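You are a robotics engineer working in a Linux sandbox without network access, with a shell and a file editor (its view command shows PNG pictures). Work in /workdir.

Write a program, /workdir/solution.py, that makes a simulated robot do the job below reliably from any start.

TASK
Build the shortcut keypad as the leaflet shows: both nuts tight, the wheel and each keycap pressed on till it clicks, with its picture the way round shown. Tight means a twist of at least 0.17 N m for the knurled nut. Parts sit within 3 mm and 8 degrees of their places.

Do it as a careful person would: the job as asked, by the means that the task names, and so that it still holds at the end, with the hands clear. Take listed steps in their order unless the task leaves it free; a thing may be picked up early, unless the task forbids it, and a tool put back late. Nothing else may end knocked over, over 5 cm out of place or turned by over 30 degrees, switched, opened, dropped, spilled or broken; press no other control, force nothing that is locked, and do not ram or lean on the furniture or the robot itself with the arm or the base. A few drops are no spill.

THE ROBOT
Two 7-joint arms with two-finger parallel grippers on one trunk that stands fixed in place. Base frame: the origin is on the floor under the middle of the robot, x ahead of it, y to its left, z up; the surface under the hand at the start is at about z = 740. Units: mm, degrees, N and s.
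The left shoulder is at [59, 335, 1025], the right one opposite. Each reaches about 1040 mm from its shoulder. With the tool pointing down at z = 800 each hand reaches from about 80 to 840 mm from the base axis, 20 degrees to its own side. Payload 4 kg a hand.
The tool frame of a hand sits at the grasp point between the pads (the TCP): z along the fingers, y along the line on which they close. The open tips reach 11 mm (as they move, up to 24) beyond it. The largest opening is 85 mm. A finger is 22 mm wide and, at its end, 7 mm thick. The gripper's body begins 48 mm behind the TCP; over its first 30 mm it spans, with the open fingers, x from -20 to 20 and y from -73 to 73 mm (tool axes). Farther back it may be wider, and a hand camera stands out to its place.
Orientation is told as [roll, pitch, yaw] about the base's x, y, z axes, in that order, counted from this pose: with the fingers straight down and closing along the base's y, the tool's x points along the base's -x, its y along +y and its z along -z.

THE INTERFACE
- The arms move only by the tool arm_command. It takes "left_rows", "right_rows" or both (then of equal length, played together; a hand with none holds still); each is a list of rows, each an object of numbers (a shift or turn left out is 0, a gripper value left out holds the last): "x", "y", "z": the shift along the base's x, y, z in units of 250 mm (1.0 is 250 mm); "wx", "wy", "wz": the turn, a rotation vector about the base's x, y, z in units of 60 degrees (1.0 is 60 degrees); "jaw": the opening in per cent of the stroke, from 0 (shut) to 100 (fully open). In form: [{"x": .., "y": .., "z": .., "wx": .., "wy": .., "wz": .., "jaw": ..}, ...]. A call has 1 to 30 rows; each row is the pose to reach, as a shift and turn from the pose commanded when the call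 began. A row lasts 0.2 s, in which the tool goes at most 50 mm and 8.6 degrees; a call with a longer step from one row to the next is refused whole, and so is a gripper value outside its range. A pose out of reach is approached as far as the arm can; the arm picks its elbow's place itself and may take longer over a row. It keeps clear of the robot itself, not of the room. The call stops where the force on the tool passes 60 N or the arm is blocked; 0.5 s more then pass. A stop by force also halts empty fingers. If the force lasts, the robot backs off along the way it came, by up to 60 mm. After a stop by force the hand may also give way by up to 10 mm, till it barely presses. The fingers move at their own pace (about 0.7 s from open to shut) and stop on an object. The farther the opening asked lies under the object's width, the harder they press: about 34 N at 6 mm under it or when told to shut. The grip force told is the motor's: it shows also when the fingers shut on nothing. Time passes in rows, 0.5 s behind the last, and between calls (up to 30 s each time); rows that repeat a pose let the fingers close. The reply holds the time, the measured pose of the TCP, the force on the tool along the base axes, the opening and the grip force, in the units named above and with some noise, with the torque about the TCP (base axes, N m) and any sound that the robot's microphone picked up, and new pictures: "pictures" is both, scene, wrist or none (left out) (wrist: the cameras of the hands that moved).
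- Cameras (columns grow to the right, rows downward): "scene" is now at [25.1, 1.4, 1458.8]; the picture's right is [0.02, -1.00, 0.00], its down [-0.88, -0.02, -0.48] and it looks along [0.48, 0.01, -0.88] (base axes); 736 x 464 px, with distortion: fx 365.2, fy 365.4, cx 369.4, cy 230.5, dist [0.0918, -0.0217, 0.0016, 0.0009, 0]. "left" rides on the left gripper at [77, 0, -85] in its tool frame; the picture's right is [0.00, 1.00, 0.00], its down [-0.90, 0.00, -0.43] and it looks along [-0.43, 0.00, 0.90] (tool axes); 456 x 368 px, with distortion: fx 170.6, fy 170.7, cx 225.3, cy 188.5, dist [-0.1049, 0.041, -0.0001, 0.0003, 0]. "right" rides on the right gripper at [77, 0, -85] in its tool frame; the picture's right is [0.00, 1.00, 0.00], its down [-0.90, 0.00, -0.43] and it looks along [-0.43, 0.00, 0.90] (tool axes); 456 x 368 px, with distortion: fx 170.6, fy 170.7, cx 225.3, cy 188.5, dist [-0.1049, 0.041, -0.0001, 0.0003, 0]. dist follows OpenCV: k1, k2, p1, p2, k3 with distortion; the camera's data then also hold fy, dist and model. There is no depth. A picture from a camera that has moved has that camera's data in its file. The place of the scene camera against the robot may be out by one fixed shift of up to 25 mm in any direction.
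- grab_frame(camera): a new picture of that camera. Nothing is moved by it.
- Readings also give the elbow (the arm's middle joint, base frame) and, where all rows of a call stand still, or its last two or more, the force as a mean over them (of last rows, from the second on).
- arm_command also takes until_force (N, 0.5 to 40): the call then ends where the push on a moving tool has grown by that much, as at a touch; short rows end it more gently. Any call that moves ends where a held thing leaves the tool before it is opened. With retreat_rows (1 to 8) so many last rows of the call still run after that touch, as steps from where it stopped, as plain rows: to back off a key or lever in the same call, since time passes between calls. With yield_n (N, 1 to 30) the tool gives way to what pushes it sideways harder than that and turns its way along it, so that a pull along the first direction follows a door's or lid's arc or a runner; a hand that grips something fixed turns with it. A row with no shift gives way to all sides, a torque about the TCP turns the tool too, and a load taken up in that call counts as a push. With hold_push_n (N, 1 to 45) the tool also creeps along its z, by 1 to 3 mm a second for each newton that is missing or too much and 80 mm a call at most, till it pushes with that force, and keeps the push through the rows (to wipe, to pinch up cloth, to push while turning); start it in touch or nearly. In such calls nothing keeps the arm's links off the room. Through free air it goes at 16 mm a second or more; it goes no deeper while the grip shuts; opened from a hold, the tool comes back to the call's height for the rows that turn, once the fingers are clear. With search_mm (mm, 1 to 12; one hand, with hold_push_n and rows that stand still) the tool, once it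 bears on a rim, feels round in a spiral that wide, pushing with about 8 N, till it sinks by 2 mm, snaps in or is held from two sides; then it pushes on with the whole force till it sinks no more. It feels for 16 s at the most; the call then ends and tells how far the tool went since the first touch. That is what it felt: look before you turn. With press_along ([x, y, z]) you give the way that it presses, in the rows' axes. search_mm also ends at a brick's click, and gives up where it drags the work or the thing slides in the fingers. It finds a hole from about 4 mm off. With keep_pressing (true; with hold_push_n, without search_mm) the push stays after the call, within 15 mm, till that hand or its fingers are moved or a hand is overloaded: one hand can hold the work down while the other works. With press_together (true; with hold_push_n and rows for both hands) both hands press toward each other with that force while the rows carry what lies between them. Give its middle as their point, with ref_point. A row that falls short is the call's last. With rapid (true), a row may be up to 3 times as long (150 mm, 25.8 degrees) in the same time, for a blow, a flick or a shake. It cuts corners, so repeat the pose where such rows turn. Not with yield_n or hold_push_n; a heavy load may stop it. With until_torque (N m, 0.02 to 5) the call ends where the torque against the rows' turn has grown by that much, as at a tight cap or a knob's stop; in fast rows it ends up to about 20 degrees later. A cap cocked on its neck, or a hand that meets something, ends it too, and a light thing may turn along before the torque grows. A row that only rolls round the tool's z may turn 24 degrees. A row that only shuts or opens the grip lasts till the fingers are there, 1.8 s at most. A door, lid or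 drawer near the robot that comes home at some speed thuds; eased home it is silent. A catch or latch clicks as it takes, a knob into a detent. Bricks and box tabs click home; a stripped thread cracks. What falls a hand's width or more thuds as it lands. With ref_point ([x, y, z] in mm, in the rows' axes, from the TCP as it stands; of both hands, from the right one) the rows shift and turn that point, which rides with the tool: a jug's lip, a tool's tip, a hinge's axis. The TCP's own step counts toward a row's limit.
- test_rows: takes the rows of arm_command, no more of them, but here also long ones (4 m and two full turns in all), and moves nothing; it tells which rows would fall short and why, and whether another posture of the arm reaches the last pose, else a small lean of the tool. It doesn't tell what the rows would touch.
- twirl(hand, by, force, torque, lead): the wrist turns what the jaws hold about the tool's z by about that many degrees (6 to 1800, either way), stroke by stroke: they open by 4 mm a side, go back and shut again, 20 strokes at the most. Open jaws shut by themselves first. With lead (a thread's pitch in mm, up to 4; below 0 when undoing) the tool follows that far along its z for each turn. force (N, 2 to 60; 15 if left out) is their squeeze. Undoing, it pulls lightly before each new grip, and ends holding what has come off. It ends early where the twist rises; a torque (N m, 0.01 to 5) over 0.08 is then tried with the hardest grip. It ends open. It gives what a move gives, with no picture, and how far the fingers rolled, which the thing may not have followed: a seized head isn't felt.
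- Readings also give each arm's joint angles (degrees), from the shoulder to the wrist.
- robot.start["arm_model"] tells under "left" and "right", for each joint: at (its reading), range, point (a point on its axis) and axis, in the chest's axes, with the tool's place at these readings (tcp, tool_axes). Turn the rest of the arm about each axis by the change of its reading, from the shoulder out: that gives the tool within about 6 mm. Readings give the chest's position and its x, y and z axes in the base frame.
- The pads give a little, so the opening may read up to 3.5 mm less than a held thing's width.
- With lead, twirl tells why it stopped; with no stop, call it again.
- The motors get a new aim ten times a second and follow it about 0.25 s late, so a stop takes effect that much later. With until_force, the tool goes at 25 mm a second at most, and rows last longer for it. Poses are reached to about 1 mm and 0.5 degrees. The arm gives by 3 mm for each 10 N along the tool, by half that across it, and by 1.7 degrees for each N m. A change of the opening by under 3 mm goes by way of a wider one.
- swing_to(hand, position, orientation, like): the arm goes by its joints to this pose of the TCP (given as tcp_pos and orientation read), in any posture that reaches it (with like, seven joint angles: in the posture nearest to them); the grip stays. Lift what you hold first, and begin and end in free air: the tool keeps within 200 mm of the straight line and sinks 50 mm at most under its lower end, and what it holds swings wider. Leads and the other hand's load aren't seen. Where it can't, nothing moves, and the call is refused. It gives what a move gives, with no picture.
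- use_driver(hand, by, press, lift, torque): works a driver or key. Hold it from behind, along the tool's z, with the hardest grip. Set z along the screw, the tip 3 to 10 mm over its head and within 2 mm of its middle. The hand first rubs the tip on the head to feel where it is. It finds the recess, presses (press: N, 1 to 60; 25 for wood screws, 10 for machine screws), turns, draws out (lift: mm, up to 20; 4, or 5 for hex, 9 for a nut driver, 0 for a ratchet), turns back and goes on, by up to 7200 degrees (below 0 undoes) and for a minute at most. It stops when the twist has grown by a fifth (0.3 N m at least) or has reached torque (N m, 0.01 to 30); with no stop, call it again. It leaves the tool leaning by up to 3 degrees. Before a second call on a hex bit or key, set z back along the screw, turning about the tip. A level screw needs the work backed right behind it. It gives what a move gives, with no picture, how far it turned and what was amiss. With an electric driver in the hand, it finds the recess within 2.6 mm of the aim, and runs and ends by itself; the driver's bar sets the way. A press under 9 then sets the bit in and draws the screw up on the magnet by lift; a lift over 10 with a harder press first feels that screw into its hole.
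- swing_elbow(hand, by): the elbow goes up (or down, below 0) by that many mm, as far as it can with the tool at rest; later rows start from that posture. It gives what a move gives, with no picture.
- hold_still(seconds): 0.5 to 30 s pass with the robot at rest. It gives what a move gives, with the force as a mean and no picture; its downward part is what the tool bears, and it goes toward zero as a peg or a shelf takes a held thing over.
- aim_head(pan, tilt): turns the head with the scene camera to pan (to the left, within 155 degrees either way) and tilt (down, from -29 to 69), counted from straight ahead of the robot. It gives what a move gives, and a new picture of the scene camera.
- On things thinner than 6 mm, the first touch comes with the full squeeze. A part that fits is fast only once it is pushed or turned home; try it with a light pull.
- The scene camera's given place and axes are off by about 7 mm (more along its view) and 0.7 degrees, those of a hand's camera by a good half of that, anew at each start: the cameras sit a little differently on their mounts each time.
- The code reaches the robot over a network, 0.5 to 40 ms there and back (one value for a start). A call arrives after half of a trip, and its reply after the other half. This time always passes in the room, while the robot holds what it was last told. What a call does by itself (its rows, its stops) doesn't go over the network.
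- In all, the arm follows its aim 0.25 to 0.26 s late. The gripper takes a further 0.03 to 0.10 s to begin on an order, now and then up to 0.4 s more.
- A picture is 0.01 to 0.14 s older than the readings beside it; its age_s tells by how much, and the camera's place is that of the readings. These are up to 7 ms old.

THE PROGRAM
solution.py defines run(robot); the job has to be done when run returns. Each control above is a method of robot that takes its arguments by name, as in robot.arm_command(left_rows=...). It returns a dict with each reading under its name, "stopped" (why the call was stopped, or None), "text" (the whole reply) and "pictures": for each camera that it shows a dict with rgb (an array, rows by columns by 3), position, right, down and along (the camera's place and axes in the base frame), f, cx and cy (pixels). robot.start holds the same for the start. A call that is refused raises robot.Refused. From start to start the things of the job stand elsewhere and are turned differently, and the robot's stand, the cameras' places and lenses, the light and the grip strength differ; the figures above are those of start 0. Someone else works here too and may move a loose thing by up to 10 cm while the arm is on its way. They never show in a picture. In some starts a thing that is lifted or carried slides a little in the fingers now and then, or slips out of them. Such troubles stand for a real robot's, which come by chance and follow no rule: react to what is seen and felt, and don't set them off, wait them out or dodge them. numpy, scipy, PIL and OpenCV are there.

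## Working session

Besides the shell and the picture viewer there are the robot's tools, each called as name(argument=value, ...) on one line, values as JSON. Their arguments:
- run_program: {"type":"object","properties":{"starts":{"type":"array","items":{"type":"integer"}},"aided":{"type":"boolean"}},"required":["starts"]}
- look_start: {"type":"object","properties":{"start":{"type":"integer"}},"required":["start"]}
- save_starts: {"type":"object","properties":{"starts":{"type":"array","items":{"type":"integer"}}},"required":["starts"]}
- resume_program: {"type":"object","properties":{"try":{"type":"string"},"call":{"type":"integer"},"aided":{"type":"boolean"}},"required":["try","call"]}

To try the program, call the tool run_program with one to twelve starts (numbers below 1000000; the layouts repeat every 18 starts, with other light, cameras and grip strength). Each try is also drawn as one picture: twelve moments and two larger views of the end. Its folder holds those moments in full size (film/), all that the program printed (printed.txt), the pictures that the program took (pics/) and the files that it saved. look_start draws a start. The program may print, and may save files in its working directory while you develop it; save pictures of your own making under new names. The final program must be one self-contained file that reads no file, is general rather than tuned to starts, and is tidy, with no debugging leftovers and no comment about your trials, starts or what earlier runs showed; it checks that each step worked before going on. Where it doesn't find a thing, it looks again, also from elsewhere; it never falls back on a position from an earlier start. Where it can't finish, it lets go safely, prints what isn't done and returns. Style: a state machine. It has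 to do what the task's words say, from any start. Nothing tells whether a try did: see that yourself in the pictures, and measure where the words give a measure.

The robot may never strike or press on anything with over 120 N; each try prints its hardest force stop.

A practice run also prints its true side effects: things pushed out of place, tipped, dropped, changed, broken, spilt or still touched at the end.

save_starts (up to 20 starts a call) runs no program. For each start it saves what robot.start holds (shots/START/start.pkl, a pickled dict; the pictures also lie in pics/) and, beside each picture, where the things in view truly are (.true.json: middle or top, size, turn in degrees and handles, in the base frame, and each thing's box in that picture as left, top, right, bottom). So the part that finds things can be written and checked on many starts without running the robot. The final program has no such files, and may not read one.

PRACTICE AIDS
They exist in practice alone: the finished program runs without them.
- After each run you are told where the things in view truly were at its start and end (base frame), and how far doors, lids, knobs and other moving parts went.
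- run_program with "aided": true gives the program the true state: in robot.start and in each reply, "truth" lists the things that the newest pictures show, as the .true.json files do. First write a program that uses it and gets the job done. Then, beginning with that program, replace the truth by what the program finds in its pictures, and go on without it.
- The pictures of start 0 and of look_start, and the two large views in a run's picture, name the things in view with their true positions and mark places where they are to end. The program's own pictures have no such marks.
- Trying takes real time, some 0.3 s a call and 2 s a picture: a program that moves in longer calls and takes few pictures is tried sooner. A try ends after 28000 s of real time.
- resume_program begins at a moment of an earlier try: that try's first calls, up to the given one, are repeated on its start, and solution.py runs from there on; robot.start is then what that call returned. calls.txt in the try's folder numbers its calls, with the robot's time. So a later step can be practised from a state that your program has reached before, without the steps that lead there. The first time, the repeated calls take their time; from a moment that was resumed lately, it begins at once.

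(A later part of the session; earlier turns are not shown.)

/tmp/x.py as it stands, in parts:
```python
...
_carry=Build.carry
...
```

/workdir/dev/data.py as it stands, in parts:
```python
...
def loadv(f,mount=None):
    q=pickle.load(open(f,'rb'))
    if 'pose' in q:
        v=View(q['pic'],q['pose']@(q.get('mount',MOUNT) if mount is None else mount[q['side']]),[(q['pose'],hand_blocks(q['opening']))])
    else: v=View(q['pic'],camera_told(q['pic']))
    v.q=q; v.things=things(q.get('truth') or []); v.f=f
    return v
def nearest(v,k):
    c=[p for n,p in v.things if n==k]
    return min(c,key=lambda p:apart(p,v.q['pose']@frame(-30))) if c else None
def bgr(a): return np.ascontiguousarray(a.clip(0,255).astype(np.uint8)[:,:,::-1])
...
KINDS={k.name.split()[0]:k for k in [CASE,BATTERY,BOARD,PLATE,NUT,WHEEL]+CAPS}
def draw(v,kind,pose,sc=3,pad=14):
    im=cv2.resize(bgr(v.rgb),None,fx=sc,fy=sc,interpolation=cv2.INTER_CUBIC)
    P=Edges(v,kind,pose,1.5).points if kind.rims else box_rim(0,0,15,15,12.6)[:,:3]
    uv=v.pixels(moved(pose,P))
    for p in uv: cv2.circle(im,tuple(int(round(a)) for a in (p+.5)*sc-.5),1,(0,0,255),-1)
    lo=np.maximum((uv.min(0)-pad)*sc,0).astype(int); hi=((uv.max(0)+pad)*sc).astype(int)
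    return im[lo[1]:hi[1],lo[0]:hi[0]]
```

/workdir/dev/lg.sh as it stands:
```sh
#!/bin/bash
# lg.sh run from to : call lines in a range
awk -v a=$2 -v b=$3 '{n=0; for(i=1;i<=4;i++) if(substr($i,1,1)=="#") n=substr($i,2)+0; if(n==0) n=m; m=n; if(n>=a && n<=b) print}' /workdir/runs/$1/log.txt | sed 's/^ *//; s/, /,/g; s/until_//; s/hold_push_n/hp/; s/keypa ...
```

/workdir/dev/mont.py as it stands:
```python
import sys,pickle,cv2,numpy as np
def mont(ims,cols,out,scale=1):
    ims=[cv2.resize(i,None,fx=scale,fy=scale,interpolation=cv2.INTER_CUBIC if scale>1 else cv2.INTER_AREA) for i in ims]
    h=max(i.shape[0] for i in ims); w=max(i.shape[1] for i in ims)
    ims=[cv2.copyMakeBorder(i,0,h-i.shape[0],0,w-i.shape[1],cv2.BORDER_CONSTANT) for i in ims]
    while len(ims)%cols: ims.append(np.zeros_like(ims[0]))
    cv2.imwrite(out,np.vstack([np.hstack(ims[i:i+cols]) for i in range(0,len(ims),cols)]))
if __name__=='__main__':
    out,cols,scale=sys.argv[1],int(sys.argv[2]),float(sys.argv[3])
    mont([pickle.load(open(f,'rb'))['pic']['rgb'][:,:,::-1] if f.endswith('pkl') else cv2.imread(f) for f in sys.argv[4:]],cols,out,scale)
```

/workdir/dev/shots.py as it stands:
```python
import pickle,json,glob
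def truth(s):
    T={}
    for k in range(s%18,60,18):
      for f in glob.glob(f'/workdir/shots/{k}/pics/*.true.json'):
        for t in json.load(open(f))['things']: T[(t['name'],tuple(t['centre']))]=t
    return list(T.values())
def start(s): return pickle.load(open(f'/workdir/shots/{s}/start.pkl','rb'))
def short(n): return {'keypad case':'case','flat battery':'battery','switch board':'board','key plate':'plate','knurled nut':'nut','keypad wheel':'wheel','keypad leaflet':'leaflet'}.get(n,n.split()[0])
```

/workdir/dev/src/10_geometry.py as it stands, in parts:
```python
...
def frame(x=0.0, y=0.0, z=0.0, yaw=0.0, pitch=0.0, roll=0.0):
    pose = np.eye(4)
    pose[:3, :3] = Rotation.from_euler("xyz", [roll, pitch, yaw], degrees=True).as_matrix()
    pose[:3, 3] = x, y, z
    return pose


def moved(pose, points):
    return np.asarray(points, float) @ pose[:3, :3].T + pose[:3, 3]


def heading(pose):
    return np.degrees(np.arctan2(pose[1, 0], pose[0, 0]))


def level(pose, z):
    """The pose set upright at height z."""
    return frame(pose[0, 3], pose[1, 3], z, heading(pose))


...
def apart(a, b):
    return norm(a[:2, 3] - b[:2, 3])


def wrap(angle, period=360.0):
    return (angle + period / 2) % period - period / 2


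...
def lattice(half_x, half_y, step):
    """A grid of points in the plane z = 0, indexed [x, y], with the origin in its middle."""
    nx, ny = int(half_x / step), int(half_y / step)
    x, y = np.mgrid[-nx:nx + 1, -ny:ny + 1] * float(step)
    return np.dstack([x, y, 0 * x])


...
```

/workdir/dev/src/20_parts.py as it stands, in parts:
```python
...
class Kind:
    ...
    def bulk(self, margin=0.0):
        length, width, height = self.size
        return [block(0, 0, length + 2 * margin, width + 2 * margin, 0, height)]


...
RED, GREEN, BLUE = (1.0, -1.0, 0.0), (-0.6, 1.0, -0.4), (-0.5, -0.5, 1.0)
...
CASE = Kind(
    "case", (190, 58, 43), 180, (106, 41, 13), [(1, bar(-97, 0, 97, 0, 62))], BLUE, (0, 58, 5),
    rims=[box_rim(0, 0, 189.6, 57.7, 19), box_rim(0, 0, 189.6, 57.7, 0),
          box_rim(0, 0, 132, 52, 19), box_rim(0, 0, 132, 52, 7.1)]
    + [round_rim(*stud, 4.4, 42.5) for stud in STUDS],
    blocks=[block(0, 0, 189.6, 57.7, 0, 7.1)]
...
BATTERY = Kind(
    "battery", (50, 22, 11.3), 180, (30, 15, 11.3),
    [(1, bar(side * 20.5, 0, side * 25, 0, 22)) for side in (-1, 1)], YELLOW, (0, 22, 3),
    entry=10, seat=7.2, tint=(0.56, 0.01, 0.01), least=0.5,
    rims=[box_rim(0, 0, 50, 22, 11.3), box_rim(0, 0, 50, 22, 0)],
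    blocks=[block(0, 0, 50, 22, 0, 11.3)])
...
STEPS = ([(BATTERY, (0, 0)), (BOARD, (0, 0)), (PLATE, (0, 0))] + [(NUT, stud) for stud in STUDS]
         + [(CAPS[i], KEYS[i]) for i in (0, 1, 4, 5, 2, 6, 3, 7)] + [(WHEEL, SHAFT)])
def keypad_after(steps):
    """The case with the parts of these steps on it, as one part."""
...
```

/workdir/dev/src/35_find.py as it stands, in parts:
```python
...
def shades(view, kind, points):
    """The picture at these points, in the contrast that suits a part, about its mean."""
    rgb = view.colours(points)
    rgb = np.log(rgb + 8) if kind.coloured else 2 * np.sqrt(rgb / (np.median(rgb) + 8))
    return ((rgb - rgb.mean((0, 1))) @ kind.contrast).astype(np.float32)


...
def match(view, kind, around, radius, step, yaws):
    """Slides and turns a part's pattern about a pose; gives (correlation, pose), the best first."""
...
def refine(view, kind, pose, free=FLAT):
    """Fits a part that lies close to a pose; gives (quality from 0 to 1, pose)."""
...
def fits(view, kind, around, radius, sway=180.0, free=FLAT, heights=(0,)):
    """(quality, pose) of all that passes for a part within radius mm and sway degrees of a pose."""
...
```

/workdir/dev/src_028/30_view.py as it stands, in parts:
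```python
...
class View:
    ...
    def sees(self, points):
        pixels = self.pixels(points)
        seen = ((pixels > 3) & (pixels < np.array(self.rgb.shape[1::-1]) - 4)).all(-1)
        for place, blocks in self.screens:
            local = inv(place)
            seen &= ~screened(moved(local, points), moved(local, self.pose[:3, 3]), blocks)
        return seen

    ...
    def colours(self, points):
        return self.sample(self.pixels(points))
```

```bash
cd /workdir/dev; python3 - <<'E'
from data import *
for f in sorted(glob.glob('../runs/033_start36/v*_carry.pkl'))[:3]:
    v=loadv(f); print(f)
    for t in v.q['truth']:
        if 'case' in t['name'] or 'batt' in t['name']: print('  ',t['name'],t['centre'],t['yaw'],t['tilt'],t['foot_top_z'],t['size'])
    print(v.q['held'][:3,3], v.q['pose'][:3,3])
E
./lg.sh 033_start36 24 40; ./lg.sh 033_start36 305 332; echo; for r in ../runs/02[78]_start* ../runs/033*; do echo $r; awk '/INSERT/{exit} {print}' $r/log.txt | tail -3 | sed 's/M\[[^]]*\]//; s/as was asked.*lies on/STOP/' | cut -c1-170; done
```

```text
../runs/033_start36/v033_carry.pkl
   keypad case [500.0, -83.0, 761.0] -4.0 0 [740.0, 782.0] [190.0, 58.0, 42.0]
   flat battery [460.0, -5.0, 797.0] 176.0 0 [791.0, 804.0] [50.0, 22.0, 12.0]
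[ -0.38   0.   -27.7 ] [459.5  -5.3  79.1]
../runs/033_start36/v044_carry.pkl
   keypad case [500.0, -83.0, 761.0] -4.0 0 [740.0, 782.0] [190.0, 58.0, 42.0]
   flat battery [459.0, -8.0, 800.0] 176.0 0 [794.0, 806.0] [50.0, 22.0, 12.0]
[ -0.38   0.   -27.7 ] [459.1  -8.5  81.2]
../runs/033_start36/v071_carry.pkl
   keypad case [500.0, -83.0, 761.0] -4.0 0 [740.0, 782.0] [190.0, 58.0, 42.0]
   flat battery [460.0, -10.0, 800.0] 177.0 0 [794.0, 806.0] [50.0, 22.0, 12.0]
[  0.13   0.   -27.3 ] [459.7  -9.5  81.2]
AIM done=0 #24 t47 battery left turn=0 part(496.0 165.9 0.0 y109.8) 
#25 t48 l n1 -> 495.5 166.8 76.4 y110.1 w31.7 F[-0.6,0.5,-0.7] M[-0.01,-0.02,-0.01] 
#26 t51 l n2 force=3 -> 497.4 167.4 29.3 y109.5 w31.7 F[0.2,1.0,-0.3] M[-0.02,-0.01,-0.01] 
#27 t52 l n3 force=3 -> 496.2 166.3 27.6 y110.1 w31.7 F[0.3,0.5,-0.1] M[0.02,0.02,-0.03] 
#28 t53 l n1 jaw=0 -> 496.2 166.3 27.7 y110.1 w21.8 F[0.2,-0.8,-0.4] M[0.06,-0.02,-0.01] | battery [ -0.2 -0.3 -21.7] y110 tilt0 g22
GRASP done=0 #28 t53 battery left turn=0 part(496.0 165.9 0.0 y109.8) 
#29 t54 l n4 -> 496.9 165.1 56.3 y110.0 w21.8 F[0.0,0.7,-0.3] M[-0.03,-0.02,0.01] | battery [ 0.1 -0.1 -21.3] y110 tilt0 g21
#30 t59 l n22 -> 460.3 -6.1 54.8 y177.2 w21.8 F[0.3,0.1,-0.9] M[0.04,0.0,0.0] | battery [ -0.3 0.1 -21.8] y177 tilt0 g22
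#31 t60 l n1 -> 459.2 -5.1 79.3 y176.7 w21.8 F[0.3,0.2,-0.7] M[0.01,-0.04,0.0] | battery [ 0.8 0.1 -21.3] y176 tilt0 g22
#32 t60 l n1 -> 459.5 -5.3 79.1 y176.7 w21.8 F[0.6,0.7,0.2] M[0.01,0.02,-0.01] | battery [ 0.5 0.3 -22.1] y176 tilt0 g22
#34 t62 l n2 -> 505.8 -9.4 81.3 y177.1 w21.8 F[0.3,-1.8,-0.2] M[0.0,-0.02,0.01] | battery [ 0.2 -0.6 -21.3] y177 tilt0 g22
CARRY done=0 #34 t62 battery left turn=0 part(496.0 165.9 0.0 y109.8) 
#35 t63 l n3 -> 500.4 -71.3 80.7 y176.3 w21.8 F[-0.3,-0.2,0.4] M[-0.01,0.0,0.0] | battery [ 0.6 0.3 -21.7] y176 tilt0 g21
#36 t65 l n2 force=3 -> 500.3 -71.3 44.1 y176.3 w21.8 F[0.3,0.1,-0.3] M[-0.02,0.0,-0.02] | battery [ 0.7 0.3 -22.1] y176 tilt0 g22
#37 t66 l n10 force=2 -> 500.1 -71.5 42.9 y176.3 w21.8 F[-0.1,-0.5,0.1] M[0.0,-0.01,-0.01] STOP | battery [ -0.1 0.5 -21.9] y176 tilt0 g22
#38 t73 l n30 hp=1.5 -> 499.3 -72.4 42.9 y176.3 w21.8 F[-0.3,0.1,0.1] M[0.0,-0.02,0.01] | battery [ 0.7 0.4 -21.9] y176 tilt0 g22
#39 t79 l n30 hp=1.5 -> 499.3 -72.3 42.7 y176.3 w21.8 F[-2.2,-0.1,2.1] M[0.02,0.03,0.0] | battery [ 0.7 0.3 -21.7] y176 tilt0 g21
INSERT done=0 #39 t79 battery left turn=0 part(496.0 165.9 0.0 y109.8) 
RETRY done=0 #39 t79 battery left turn=0 part(496.0 165.9 0.0 y109.8) 
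#40 t81 l n5 -> 499.5 -71.3 81.3 y176.3 w21.8 F[-0.1,0.1,-0.4] M[-0.02,-0.01,-0.01] | battery [ 0.5 0.3 -21.3] y176 tilt0 g22
AIM done=0 #305 t657 battery left turn=0 part(494.5 165.8 0.0 y110.6) 
#306 t660 l n2 jaw=31 -> 494.7 165.3 92.2 y111.0 w30.9 F[1.3,0.3,0.3] M[0.0,-0.03,0.0] 
#307 t661 l n1 -> 495.0 165.2 92.4 y111.0 w30.9 F[-0.9,0.2,-0.3] M[0.01,-0.01,-0.03] 
AIM done=0 #308 t661 battery left turn=0 part(494.6 165.9 0.0 y110.9) 
#309 t664 l n1 -> 494.8 165.5 77.5 y111.0 w30.9 F[-0.7,-0.2,0.1] M[-0.03,-0.01,0.0] 
#310 t666 l n2 force=3 -> 494.6 166.1 32.2 y110.5 w30.9 F[-0.3,0.8,-0.2] M[0.03,0.0,0.0] 
#311 t667 l n4 force=3 -> 494.9 166.3 27.3 y111.0 w30.9 F[-0.9,-0.2,-0.6] M[0.04,0.01,0.0] 
#312 t668 l n1 jaw=0 -> 495.0 166.2 27.6 y111.0 w21.9 F[-0.1,0.6,-0.2] M[-0.03,0.01,-0.02] | battery [ 0. -0.2 -21.6] y111 tilt0 g21
GRASP done=0 #312 t668 battery left turn=0 part(494.6 165.9 0.0 y110.9) 
#313 t670 l n4 -> 494.6 166.5 55.0 y111.0 w21.9 F[0.7,0.6,-0.9] M[-0.04,-0.02,-0.02] | battery [ 0.4 -0.5 -22. ] y111 tilt0 g22
#314 t675 l n22 -> 458.6 -10.1 54.3 y176.3 w21.9 F[-0.3,-0.7,-0.9] M[-0.02,0.04,0.02] | battery [ 0.4 0.1 -21.3] y176 tilt0 g21
#315 t676 l n2 -> 460.0 -9.0 80.7 y176.4 w21.9 F[0.4,-0.5,-0.6] M[0.05,0.0,-0.01] | battery [ 0. 0. -21.7] y177 tilt0 g22
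#316 t676 l n1 -> 460.0 -9.0 80.4 y176.4 w21.9 F[-0.2,-0.2,0.3] M[-0.01,0.0,0.04] | battery [ 0. 0. -21.4] y177 tilt0 g22
CARRY done=0 #317 t676 battery left turn=0 part(494.6 165.9 0.0 y110.9) 
#318 t678 l n4 -> 460.1 -8.4 55.0 y176.4 w21.9 F[0.0,0.2,0.9] M[-0.02,0.0,0.02] | battery [ -0.1 0.4 -22. ] y177 tilt0 g21
#319 t679 l n2 -> 459.2 -19.0 54.9 y176.3 w21.9 F[-0.1,0.0,-0.1] M[-0.02,0.03,0.0] | battery [ -0.2 0. -21.9] y176 tilt0 g22
#320 t680 l n2 -> 459.1 -18.7 81.3 y175.9 w21.9 F[0.2,-0.8,0.0] M[-0.01,0.04,0.0] | battery [ -0.1 -0.3 -22.3] y176 tilt0 g22
#321 t681 l n1 -> 459.1 -18.7 81.2 y175.9 w21.9 F[-0.6,0.3,-0.4] M[0.01,0.01,-0.03] | battery [ -0.1 -0.3 -22.2] y176 tilt0 g22
#323 t683 l n2 -> 505.1 -23.4 82.4 y176.2 w21.9 F[0.2,0.8,0.6] M[0.06,0.0,-0.01] | battery [ -0.1 -0.6 -21.4] y176 tilt0 g22
CARRY done=0 #323 t683 battery left turn=0 part(494.6 165.9 0.0 y110.9) 
#324 t684 l n3 -> 499.3 -84.1 80.2 y176.3 w21.9 F[0.0,0.2,-0.1] M[-0.01,0.05,0.02] | battery [ -0.3 0.1 -21.2] y176 tilt0 g21
#325 t686 l n2 force=3 -> 500.1 -83.1 43.6 y176.2 w21.9 F[0.4,-0.2,0.3] M[0.0,-0.03,-0.01] | battery [ -0.1 0.1 -21.6] y176 tilt1 g22
#326 t688 l n10 force=2 -> 499.2 -82.9 34.9 y176.1 w21.9 F[-0.8,-1.1,0.1] M[-0.06,0.02,-0.04] | case [ 0.8 -0.1 -13.9] y-4 tilt0 g22
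INSERT done=0 #326 t688 battery left turn=0 part(494.6 165.9 0.0 y110.9) 
#327 t689 l n1 force=3 -> 499.2 -82.8 34.1 y176.2 w21.9 F[-0.3,-0.8,3.0] M[0.01,0.03,-0.04] | case [ 0.8 -0.2 -13.1] y-4 tilt0 g22
#328 t690 l n1 jaw=31 -> 499.4 -82.4 33.7 y176.2 w30.8 F[0.1,-1.4,2.7] M[0.04,0.01,0.01] 
LAY_DOWN done=0 #328 t690 battery left turn=0 part(494.6 165.9 0.0 y110.9) 
#329 t691 l n3 -> 500.2 -81.9 91.7 y176.2 w31.2 F[-0.5,0.3,0.0] M[-0.02,-0.02,0.01] 
#330 t692 l n2 jaw=70 -> 455.1 -79.4 92.0 y176.1 w69.9 F[0.3,-0.1,-1.2] M[0.01,0.02,-0.01] 
#331 t693 l n1 -> 455.1 -79.3 92.2 y175.9 w69.9 F[0.4,0.3,0.7] M[0.02,-0.03,0.03] 
CHECK done=1 #332 t693 battery left turn=0 part(494.6 165.9 0.0 y110.9) 

../runs/027_start10
    #37 t63 l n3 -> 466.0 3.7 79.7 y87.1 w21.8 F[0.2, 0.0, -0.5]    | battery [  0.    0.3 -20.7] y-93 tilt0 g28
    #38 t65 l n2 until_force=3 -> 466.8 4.4 41.9 y86.8 w21.8 F[0.6, 0.2, -0.1]    | case [  0.2  -0.4 -20.9] y-93 tilt0 g29
    #39 t68 l n9 until_force=2 -> 467.5 3.8 34.0 y86.8 w21.8 F[-0.7, -0.3, 1.2]    | case [ -0.5   0.2 -13. ] y-93 tilt0 g29
../runs/027_start2
    #35 t60 l n3 -> 447.7 80.3 80.3 y90.2 w21.9 F[0.5, -0.6, -0.7]    | battery [  0.3   0.7 -21.3] y90 tilt0 g44
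    #36 t62 l n2 until_force=3 -> 448.1 79.8 43.6 y90.3 w21.9 F[0.0, 0.5, 0.0]    | battery [ -0.1   0.2 -21.6] y90 tilt0 g44
    #37 t65 l n10 until_force=2 -> 447.9 79.7 34.8 y89.8 w21.9 F[0.0, -0.1, -0.7]    | case [  0.1   0.3 -13.8] y-90 tilt0 g44
../runs/027_start3
    #35 t61 l n3 -> 264.8 -28.5 79.8 y96.1 w22.0 F[-0.4, 0.3, -0.4]    | battery [  0.2  -0.5 -20.8] y-84 tilt1 g37
    #36 t63 l n2 until_force=3 -> 263.9 -29.6 42.4 y96.1 w22.0 F[0.3, 0.3, -0.2]    | battery [  0.1  -0.4 -21.4] y-84 tilt0 g37
    #37 t65 l n9 until_force=2 -> 264.7 -27.8 34.5 y96.1 w22.0 F[0.1, -0.4, -0.8]    | case [  0.3  -0.2 -13.5] y96 tilt0 g37
../runs/027_start9
    #35 t59 l n3 -> 486.6 77.3 80.6 y45.7 w22.0 F[0.3, -0.4, -0.3]    | battery [ -0.6  -0.3 -19.6] y46 tilt0 g35
    #36 t61 l n2 until_force=3 -> 485.2 79.4 44.2 y46.2 w22.0 F[0.3, -0.1, -0.8]    | battery [ -0.2   0.6 -20.2] y46 tilt0 g35
    #37 t64 l n10 until_force=2 -> 486.3 78.8 34.0 y46.1 w22.0 F[0.9, 2.7, 0.5]   STOP  | case [ -0.3   1.2 -13. ] y46 tilt0 g35
../runs/028_start22
    #35 t64 l n3 -> 508.5 -63.7 80.8 y153.2 w22.0 F[-0.2, -0.2, 0.2]    | battery [ -0.5   0.7 -20.8] y153 tilt0 g36
    #36 t66 l n2 until_force=3 -> 508.6 -63.8 42.9 y153.2 w22.0 F[-0.2, 0.3, -0.5]    | battery [ -0.6   0.8 -20.9] y153 tilt0 g36
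    #37 t69 l n9 until_force=2 -> 508.9 -63.6 35.4 y152.7 w22.0 F[0.4, 0.2, 0.2]   STOP  | case [ -0.9   0.6 -14.4] y153 tilt0 g37
../runs/028_start23
    #40 t67 l n3 -> 533.8 -7.6 79.8 y95.0 w21.8 F[0.0, -0.8, -1.1]    | battery [  0.2   0.6 -20.8] y-85 tilt0 g42
    #41 t69 l n2 until_force=3 -> 533.1 -8.1 42.9 y95.4 w21.8 F[0.5, -0.1, -0.1]    | battery [ -0.1   1.1 -20.9] y-85 tilt0 g43
    #42 t71 l n9 until_force=2 -> 533.2 -7.1 34.9 y95.4 w21.8 F[0.1, -0.6, -0.7]    | case [  0.8   0.1 -13.9] y95 tilt0 g43
../runs/028_start24
    #62 t121 l n3 -> 503.9 -51.6 79.8 y29.6 w22.0 F[-0.3, -0.5, -1.2]    | battery [ -0.9  -0.4 -19.8] y30 tilt0 g32
    #63 t123 l n2 until_force=3 -> 503.8 -48.2 41.4 y29.6 w22.0 F[-0.2, -0.4, -0.4]    | battery [ -0.8  -0.8 -20.4] y30 tilt0 g31
    #64 t126 l n9 until_force=2 -> 503.2 -52.0 35.0 y30.0 w22.0 F[0.2, -1.2, -0.6]   STOP  | case [ -1.2  -1.  -14. ] y-150 tilt0 g32
../runs/028_start31
    #35 t60 l n3 -> 431.7 40.9 82.4 y108.5 w21.8 F[0.1, -0.8, -0.6]    | battery [  0.3  -0.9 -22.4] y-72 tilt1 g44
    #36 t62 l n2 until_force=3 -> 434.9 39.4 46.3 y108.5 w21.8 F[1.3, -0.7, -0.2]    | battery [  0.1  -0.4 -22.3] y-72 tilt1 g44
    #37 t64 l n10 until_force=2 -> 433.6 40.6 35.4 y108.1 w21.8 F[0.3, 0.0, -0.4]    | case [  0.4  -0.6 -14.4] y109 tilt0 g44
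../runs/028_start32
    #33 t62 l n2 until_force=3 -> 473.9 -37.2 45.2 y161.5 w22.3 F[-0.2, -0.2, 0.3]    | battery [  0.1   0.2 -21.2] y-19 tilt0 g36
    #34 t65 l n10 until_force=2 -> 473.5 -37.5 36.5 y161.5 w22.3 F[0.0, 0.0, 0.2]   STOP  | case [ -0.5   0.5 -15.5] y-18 tilt0 g36
    #35 t72 l n30 hold_push_n=1.5 -> 473.8 -37.9 34.0 y161.2 w22.3 F[-1.3, 1.0, 2.8]    | case [  0.2   0.9 -13. ] y-19 tilt0 g36
../runs/028_start33
    #37 t69 l n3 -> 430.5 -17.6 79.9 y89.9 w21.7 F[0.2, -0.6, -1.0]    | battery [ -0.5  -0.4 -20.9] y90 tilt0 g31
    #38 t71 l n2 until_force=3 -> 430.8 -19.1 43.2 y89.9 w21.7 F[-0.3, -0.2, -0.3]    | battery [  0.2  -0.9 -21.2] y90 tilt0 g30
    #39 t73 l n10 until_force=2 -> 431.1 -19.4 34.1 y89.8 w21.7 F[0.8, 0.5, -0.2]    | case [ -0.1   0.4 -13.1] y-90 tilt0 g30
../runs/028_start34
    #36 t65 l n2 until_force=3 -> 443.9 47.6 41.4 y88.6 w22.0 F[0.0, 0.7, 0.3]    | battery [  0.1   0.4 -20.4] y89 tilt0 g41
    #37 t67 l n9 until_force=2 -> 446.4 47.9 36.0 y88.6 w22.0 F[-0.6, -0.3, 0.4]   STOP  | case [ -0.4   1.1 -15. ] y-91 tilt0 g41
    #38 t74 l n30 hold_push_n=1.5 -> 446.0 48.1 34.0 y88.6 w22.0 F[0.1, 0.5, 2.6]    | case [  1.    0.9 -13. ] y-91 tilt0 g41
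../runs/028_start35
    #35 t65 l n3 -> 490.8 -118.1 80.6 y176.0 w22.1 F[0.8, -0.6, 0.3]    | battery [  0.2   0.1 -21.6] y176 tilt0 g35
    #36 t67 l n2 until_force=3 -> 490.2 -117.3 44.3 y175.5 w22.1 F[-0.1, -0.6, -1.0]    | battery [ -0.2   0.3 -21.3] y176 tilt0 g35
    #37 t70 l n10 until_force=2 -> 489.7 -117.6 34.0 y175.5 w22.1 F[-0.5, -0.4, 0.7]    | case [  0.3   0.6 -13. ] y-4 tilt0 g36
../runs/033_start22
    #36 t67 l n2 until_force=3 -> 508.3 -63.8 41.8 y153.1 w21.8 F[1.3, -0.9, 1.0]    | battery [ -0.3  -0.2 -20.8] y153 tilt0 g37
    #37 t69 l n9 until_force=2 -> 508.8 -63.9 36.3 y153.1 w21.8 F[0.0, -1.1, 0.6]   STOP  | case [ -0.8   0.9 -15.3] y153 tilt0 g36
    #38 t75 l n30 hold_push_n=1.5 -> 508.6 -63.6 34.0 y153.0 w21.8 F[-0.3, 0.5, -0.1]    | case [ -0.6   0.6 -13. ] y153 tilt0 g37
../runs/033_start23
    #51 t88 l n3 -> 533.5 -7.2 79.2 y95.4 w21.9 F[0.1, -0.3, 0.0]    | battery [ -0.5   0.2 -21.2] y-85 tilt0 g43
    #52 t90 l n2 until_force=3 -> 533.6 -6.9 43.3 y94.9 w21.9 F[-0.2, -0.4, 0.2]    | battery [  0.4  -0.1 -21.3] y-85 tilt0 g43
    #53 t92 l n10 until_force=2 -> 533.4 -7.4 35.4 y95.4 w21.9 F[0.1, 0.0, -0.9]   STOP  | case [  0.6   0.4 -14.4] y95 tilt0 g43
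../runs/033_start36
    #37 t66 l n10 until_force=2 -> 500.1 -71.5 42.9 y176.3 w21.8 F[-0.1, -0.5, 0.1]   STOP  | battery [ -0.1   0.5 -21.9] y176 tilt0 g22
    #38 t73 l n30 hold_push_n=1.5 -> 499.3 -72.4 42.9 y176.3 w21.8 F[-0.3, 0.1, 0.1]    | battery [  0.7   0.4 -21.9] y176 tilt0 g22
    #39 t79 l n30 hold_push_n=1.5 -> 499.3 -72.3 42.7 y176.3 w21.8 F[-2.2, -0.1, 2.1]    | battery [  0.7   0.3 -21.7] y176 tilt0 g21
```

```bash
cd /workdir/dev; cat > t3.py <<'E'
from data import *
v=loadv('../runs/033_start36/v033_carry.pkl'); q=v.q
v.screens.append((q['pose']@q['held'],BATTERY.blocks))
m=keypad_after([])
print(q['keypad'][:2,3])
for s,p in match(v,m,q['keypad'],110,2.0,np.arange(-8,9)*3): print('match',round(s,2),p[:2,3],heading(p))
F=list(fits(v,m,q['keypad'],110,24))
for ql,p in F: print(round(ql,3),p[:2,3],round(heading(p),1))
T=nearest(v,'case')@frame(yaw=180)
print('true',T[:2,3],refine(v,m,T)[0],refine(v,m,T)[1][:2,3])
b=max(F,key=lambda f:f[0])[1]
a=draw(v,m,b,4,30); c=draw(v,m,refine(v,m,T)[1],4,30)
h=max(a.shape[0],c.shape[0]); pad=lambda i:np.pad(i,((0,h-i.shape[0]),(0,0),(0,0)))
cv2.imwrite('/tmp/a.png',np.hstack([pad(a),pad(c)]))
E
python3 t3.py
```

```text
[502.83 -69.81]
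match 0.81 [515.97 -86.52] 176.99999999999997
0.632 [500.04 -71.71] 176.2
0.63 [500.04 -71.71] 176.2
true [500. -83.] 0.6764879971849662 [499.28 -83.66]
```

View /tmp/a.png

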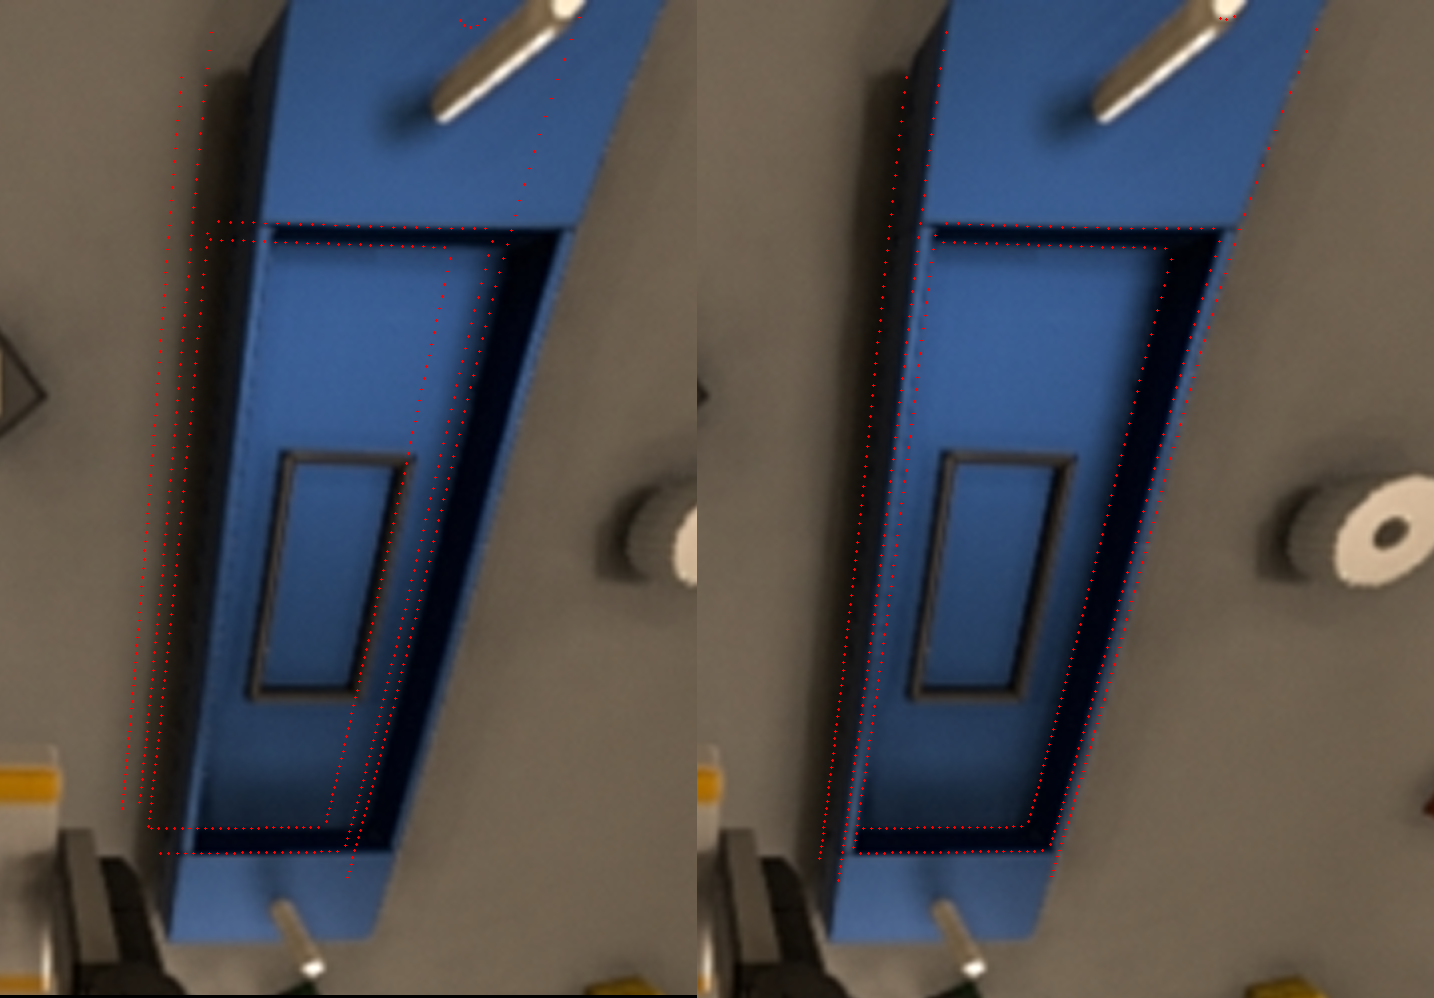

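```bash
cd /workdir/dev; cat tkey.py; nproc; ls ../runs | tr '\n' ' '; ls ../runs/*/v*_carry.pkl | wc -l;  ls ../runs/*/v*_check.pkl | wc -l; du -sh ../runs; df -h /workdir | tail -1
```

```text
from data import *
import time
E={}
for r in sys.argv[1:]:
  for f in sorted(glob.glob('/workdir/runs/'+r+'/v*_carry.pkl')):
    v=loadv(f); q=v.q; model=keypad_after(STEPS[:q['done']]); kind=KINDS[q['kind'].split()[0]]
    v.screens.append((q['pose']@q['held'],kind.blocks or kind.bulk(1)))
    top=['case','case','board'][q['done']] if q['done']<3 else 'plate'
    tp=nearest(v,top)
    t=time.time(); fs=sorted(fits(v,model,q['keypad'],110,24),key=lambda a:-a[0]); t=time.time()-t
    if tp is None: print(f,'no truth',len(fs)); continue
    good=[a for a,p in fs if apart(p,tp)<3]; bad=[(round(float(a),2),int(apart(p,tp))) for a,p in fs if apart(p,tp)>=3]
    e=(inv(tp)@fs[0][1])[:2,3] if fs else None
    if not fs or not good or (bad and bad[0][0]>good[0]-.22) or np.abs(e).max()>.8: print(f[-30:],top,e,np.round(good[:1],2),bad[:3],'%.1fs'%t)
    if fs: E.setdefault(top,[]).append([*e,fs[0][0]])
for k,e in E.items(): e=np.array(e); print(k,len(e),e.mean(0),e.std(0),np.abs(e).max(0),e.min(0)[2])
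2
002_start1 004_start0 005_start0 006_start0 007_start0 008_start0 009_start0 010_start0 011_start1 011_start2 012_start11 012_start13 012_start15 012_start16 012_start17 012_start3 012_start4 012_start5 012_start6 012_start7 012_start8 012_start9 013_start9 014_start9 015_start0 016_start0 017_start0 018_start0 019_start0 020_start0 021_start0 022_start0 023_start0 024_start0 024_start1 025_start2 025_start3 025_start4 025_start5 025_start6 025_start7 025_start8 025_start9 026_start10 026_start11 026_start12 026_start7 026_start8 026_start9 027_start10 027_start2 027_start3 027_start9 028_start22 028_start23 028_start24 028_start31 028_start32 028_start33 028_start34 028_start35 029_start22 030_start22 031_start10 032_start22 032_start34 033_start22 033_start23 033_start36 417
327
3.3G	../runs
/dev/vda        252G  4.8G   77G   6% /
```

```bash
cd /workdir/dev; cat > tkey2.py <<'E'
from data import *
import time
from multiprocessing import Pool
cv2.setNumThreads(1)
def one(f):
    v=loadv(f); q=v.q; done=q['done']+('check' in f); model=keypad_after(STEPS[:done]); kind=KINDS[q['kind'].split()[0]]
    if 'carry' in f: v.screens.append((q['pose']@q['held'],kind.blocks or kind.bulk(1)))
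    top=['case','case','board'][done] if done<3 else 'plate'
    tp=nearest(v,top)
    if tp is None or (done>1 and tp[2,3]<10): return
    tp=level(tp,0)
    if abs(wrap(heading(tp)-heading(q['keypad'])))>90: tp=tp@frame(yaw=180)
    rng=np.random.default_rng(sum(map(ord,f)))
    prior=tp@frame(*rng.uniform(-14,14,2),0,rng.uniform(-3,3))
    m=match(v,model,prior,110,2.0,np.arange(-8,9)*3)
    r=(inv(tp)@m[0][1]) if m else frame(99,99)
    t=time.process_time(); fs=sorted(fits(v,model,prior,110,24),key=lambda a:-a[0]); t=time.process_time()-t
    good=[a for a,p in fs if apart(p,tp)<2.5]; bad=[(round(float(a),2),(inv(tp)@p)[:2,3].round().tolist()) for a,p in fs if apart(p,tp)>=2.5]
    return f,top,done,r[0,3],r[1,3],heading(r),m[0][0] if m else 0,good[0] if good else 0,bad[:1],t
fs=[f for r in sys.argv[1:] for k in ('carry','check') for f in sorted(glob.glob('/workdir/runs/'+r+'/v*_%s.pkl'%k))]
R=[r for r in Pool(2).map(one,fs) if r]
for r in R:
    if not r[7] or (r[8] and r[8][0][0]>r[7]-.15): print(r[0][14:],r[1],r[2],np.round(r[3:8],2),r[8])
for top in ('case','board','plate'):
    a=np.array([r[3:8]+(r[9],r[8][0][0] if r[8] else 0) for r in R if r[1]==top])
    print(top,len(a),'rough |x|,|y|,|yaw| pct 50/90/100',np.percentile(np.abs(a[:,:3]),[50,90,100],axis=0).T.round(1).tolist(),'score',np.percentile(a[:,3],[0,5,50]),'good',np.percentile(a[:,4][a[:,4]>0],[0,5,50]),'bad',np.percentile(a[:,6],[90,100]),'cpu',a[:,5].mean().round(2))
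E
export OMP_NUM_THREADS=1 OPENBLAS_NUM_THREADS=1; time python3 tkey2.py '02[5-8]*' '033*'
```

```text
025_start2/v047_carry.pkl case 0 [-35.73  -1.06   0.14   0.79   0.  ] [(0.66, [-4.0, -0.0])]
025_start2/v073_carry.pkl case 1 [-1.46 -1.63 -0.56  0.51  0.  ] []
025_start2/v076_carry.pkl case 1 [-0.1   3.17  0.52  0.49  0.  ] []
025_start3/v029_carry.pkl case 0 [-12.86  -0.33  -1.21   0.79   0.  ] [(0.77, [-4.0, -0.0])]
025_start3/v058_carry.pkl case 1 [ 31.95 118.31  -6.78   0.54   0.  ] [(0.58, [-0.0, 7.0])]
025_start4/v051_carry.pkl case 1 [-0.28 -1.25 -0.48  0.54  0.  ] []
025_start5/v029_carry.pkl case 0 [ 0.31 -1.27 -0.78  0.82  0.79] [(0.65, [5.0, -0.0])]
025_start5/v057_carry.pkl case 1 [ 0.25  0.47 -0.1   0.54  0.  ] [(0.57, [0.0, -9.0])]
025_start6/v087_carry.pkl case 1 [-0.25  0.98  0.48  0.52  0.  ] []
025_start8/v078_carry.pkl case 1 [0.49 2.66 0.78 0.48 0.  ] []
025_start8/v090_carry.pkl case 1 [ 0.14  2.47 -0.1   0.51  0.  ] []
025_start8/v102_carry.pkl case 1 [-0.9   2.36 -0.3   0.5   0.  ] []
025_start8/v127_carry.pkl case 1 [0.29 1.74 0.73 0.5  0.  ] []
025_start8/v139_carry.pkl case 1 [-0.25  0.98  0.48  0.52  0.  ] []
025_start8/v161_carry.pkl case 1 [ 0.31 -1.27 -0.78  0.65  0.8 ] [(0.71, [-0.0, 9.0])]
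025_start9/v029_carry.pkl case 0 [ 0.59 -0.43 -0.46  0.81  0.79] [(0.66, [-0.0, -3.0])]
025_start9/v070_carry.pkl case 1 [ 0.31 -1.27 -0.78  0.56  0.72] [(0.6, [-0.0, 9.0])]
026_start10/v059_carry.pkl case 1 [-0.84 -1.52  0.33  0.51  0.  ] []
026_start11/v061_carry.pkl case 1 [-1.34 -1.9   0.14  0.52  0.  ] []
026_start12/v060_carry.pkl case 1 [-1.14  2.09  0.14  0.51  0.  ] []
026_start9/v033_carry.pkl case 0 [ 0.29 -3.27 -0.78  0.81  0.77] [(0.63, [3.0, -1.0])]
026_start9/v071_carry.pkl case 1 [ 0.13 -2.26  0.73  0.5   0.  ] []
027_start10/v059_carry.pkl case 1 [ 0.21 -2.06 -1.44  0.51  0.  ] []
027_start10/v466_carry.pkl plate 10 [ 1.14  1.3  -2.39  0.54  0.  ] []
027_start2/v060_carry.pkl case 1 [-8.28 -1.18 -0.48  0.46  0.  ] []
027_start3/v033_carry.pkl case 0 [-10.89   1.89  -0.3    0.81   0.  ] [(0.67, [-4.0, -0.0])]
027_start3/v060_carry.pkl case 1 [ 3.09  2.55 -0.3   0.46  0.  ] [(0.56, [-8.0, 0.0])]
027_start9/v033_carry.pkl case 0 [ 0.45 -3.52 -0.1   0.82  0.8 ] [(0.67, [3.0, -1.0])]
027_start9/v057_carry.pkl case 1 [-1.67 -1.26  0.78  0.5   0.  ] [(0.57, [-1.0, -8.0])]
027_start9/v536_carry.pkl plate 9 [-0.29  1.37  0.61  0.51  0.  ] [(0.6, [15.0, 1.0])]
027_start9/v650_carry.pkl plate 13 [-0.6  -0.16  0.59  0.84  0.83] [(0.71, [-9.0, -0.0])]
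028_start22/v033_carry.pkl case 0 [ 5.29 -2.17 -1.12  0.79  0.77] [(0.62, [8.0, -0.0])]
028_start22/v060_carry.pkl case 1 [-14.71  -1.78  -1.12   0.45   0.  ] [(0.55, [0.0, -7.0])]
028_start23/v065_carry.pkl case 1 [-8.82 -2.8   0.61  0.47  0.  ] [(0.59, [-0.0, -10.0])]
028_start31/v057_carry.pkl case 1 [1.12 3.3  0.61 0.52 0.  ] [(0.58, [-0.0, -11.0])]
028_start32/v554_carry.pkl plate 13 [-0.1   0.51 -1.71  0.83  0.77] [(0.68, [3.0, 1.0])]
028_start33/v074_carry.pkl case 1 [-2.13  2.4  -0.5   0.48  0.  ] [(0.67, [-1.0, -7.0])]
028_start34/v062_carry.pkl case 1 [-0.8  -3.41 -0.92  0.49  0.  ] []
025_start2/v085_check.pkl board 2 [-1.05 -0.08 -0.47  0.76  0.75] [(0.61, [-7.0, 0.0])]
026_start11/v071_check.pkl board 2 [-1.62 -0.89 -1.6   0.81  0.77] [(0.63, [-8.0, -0.0])]
028_start33/v455_check.pkl plate 9 [ 0.24  0.64 -1.26  0.55  0.  ] []
033_start22/v033_carry.pkl case 0 [ 3.16 -1.41  0.72  0.8   0.79] [(0.68, [-3.0, -0.0])]
033_start22/v061_carry.pkl case 1 [-17.42  -3.1    0.14   0.46   0.  ] []
033_start23/v049_carry.pkl case 0 [ 8.21 -1.84 -1.44  0.79  0.85] [(0.77, [8.0, 0.0])]
033_start23/v076_carry.pkl case 1 [-9.78 -2.33 -1.44  0.45  0.  ] []
033_start36/v082_carry.pkl case 0 [-11.01   2.22  -0.92   0.82   0.  ] []
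033_start36/v112_carry.pkl case 0 [-17.89   2.79  -0.02   0.82   0.  ] []
033_start36/v164_carry.pkl case 0 [-14.88   3.13   0.61   0.82   0.  ] [(0.64, [1.0, -11.0])]
033_start36/v194_carry.pkl case 0 [-16.14   2.15   1.29   0.82   0.  ] []
033_start36/v205_carry.pkl case 0 [-17.74   1.39  -1.18   0.82   0.  ] [(0.64, [1.0, -11.0])]
033_start36/v235_carry.pkl case 0 [-13.01   2.15  -0.92   0.82   0.  ] [(0.61, [-7.0, 0.0])]
033_start36/v287_carry.pkl case 0 [-15.7    2.18  -1.3    0.81   0.  ] [(0.65, [0.0, 9.0])]
033_start36/v317_carry.pkl case 0 [-16.88   3.11   0.61   0.81   0.  ] [(0.64, [0.0, -11.0])]
033_start36/v349_carry.pkl case 1 [2.44 1.15 0.25 0.57 0.76] [(0.62, [-0.0, 9.0])]
033_start23/v654_check.pkl plate 10 [-0.07 -1.18  1.71  0.54  0.  ] []
case 129 rough |x|,|y|,|yaw| pct 50/90/100 [[0.9, 11.4, 35.7], [1.4, 3.0, 118.3], [0.6, 1.4, 6.8]] score [0.45 0.48 0.65] good [0.66 0.74 0.83] bad [0.67 0.77] cpu 0.61
board 60 rough |x|,|y|,|yaw| pct 50/90/100 [[1.3, 2.1, 2.8], [0.8, 1.6, 2.2], [0.8, 1.8, 3.1]] score [0.58 0.6  0.75] good [0.7  0.75 0.82] bad [0.65 0.68] cpu 0.77
plate 405 rough |x|,|y|,|yaw| pct 50/90/100 [[0.4, 1.2, 2.0], [0.6, 1.3, 2.0], [0.8, 1.6, 4.1]] score [0.51 0.6  0.77] good [0.77 0.87 0.99] bad [0.76 0.84] cpu 0.68
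real	4m19.920s
user	8m24.155s
sys	0m3.551s
```

```bash
cd /workdir/dev; cat > t3.py <<'E'
from data import *
rows=[]
for f in ['033_start36/v033_carry','025_start2/v047_carry','027_start3/v033_carry','033_start22/v061_carry','028_start33/v074_carry','027_start10/v466_carry']:
    v=loadv('../runs/'+f+'.pkl'); q=v.q; m=keypad_after(STEPS[:q['done']])
    T=level(nearest(v,'case'),0)
    P=moved(T@frame(z=m.face[2]),lattice(120,50,0.6)); s=v.sees(P)
    a=bgr(v.colours(P))*s[...,None]; b=(128+110*shades(v,m,P)).clip(0,255).astype(np.uint8)*s
    rows.append(np.hstack([a.transpose(1,0,2),np.dstack([b.T]*3)]))
cv2.imwrite('/tmp/a.png',np.vstack(rows))
E
python3 t3.py
```

```text
(no output)
```

View /tmp/a.png

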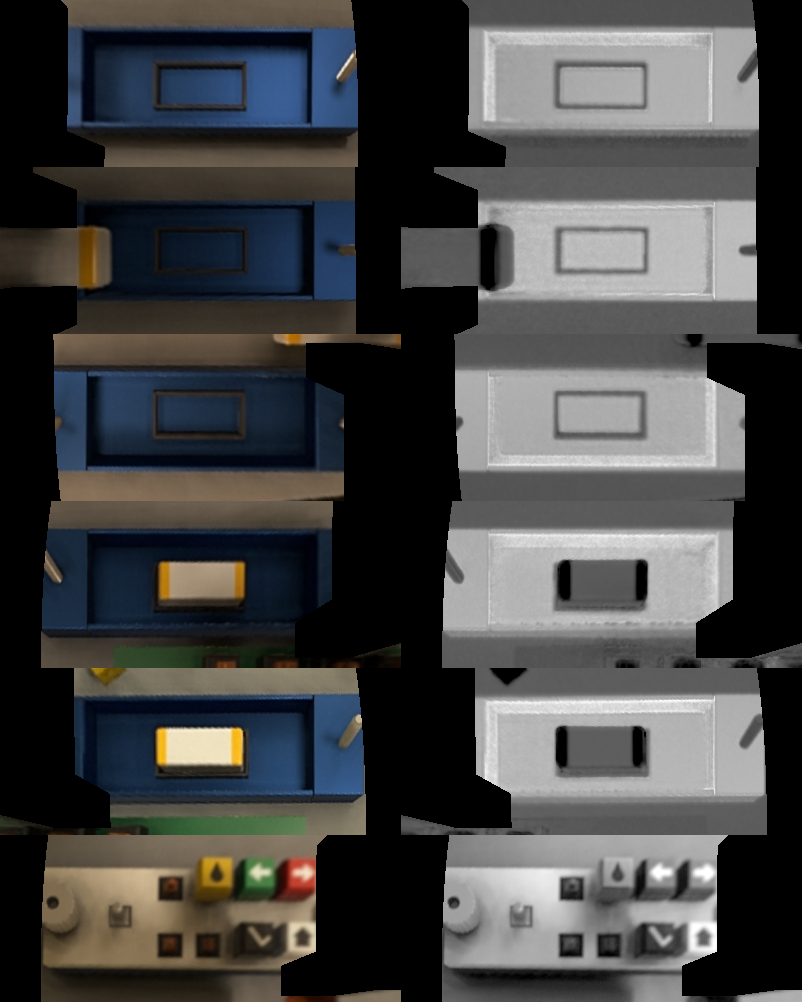

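```bash
cd /workdir/dev; cat > t3.py <<'E'
from data import *
V=[]
for f in sorted(glob.glob('../runs/02[5-8]*/v0[23]?_carry.pkl')):
    v=loadv(f); q=v.q
    if q['done']: continue
    v.screens.append((q['pose']@q['held'],BATTERY.blocks))
    V.append((v,refine(v,CASE,level(nearest(v,'case'),0))[1]))
print(len(V))
G=lattice(34,20,0.1)
ims=[]
for z in (9,10,11):
    I=[v.colours(moved(T@frame(z=z),G)) for v,T in V]+[v.colours(moved(T@frame(z=z,yaw=180),G)) for v,T in V]
    a=np.mean([i/i.mean() for i in I],0); ims.append(bgr(a*110).transpose(1,0,2))
    b=a@np.array(BLUE)
    px=b[:,120:280].mean(1); py=b[140:540].mean(0)
    for p in (px,py):
        g=np.gradient(p); c=len(p)//2; print(z,(g[c:].argmin())/5,(g[c:].argmax())/5,g[c:].min().round(3),g[c:].max().round(3))
cv2.imwrite('/tmp/a.png',np.vstack(ims))
E
python3 t3.py
```

```text
26
9 50.2 56.6 -0.031 0.032
9 22.0 29.8 -0.029 0.029
10 50.2 56.6 -0.03 0.034
10 22.0 29.6 -0.026 0.028
11 50.0 56.6 -0.028 0.035
11 22.0 29.6 -0.021 0.025
```

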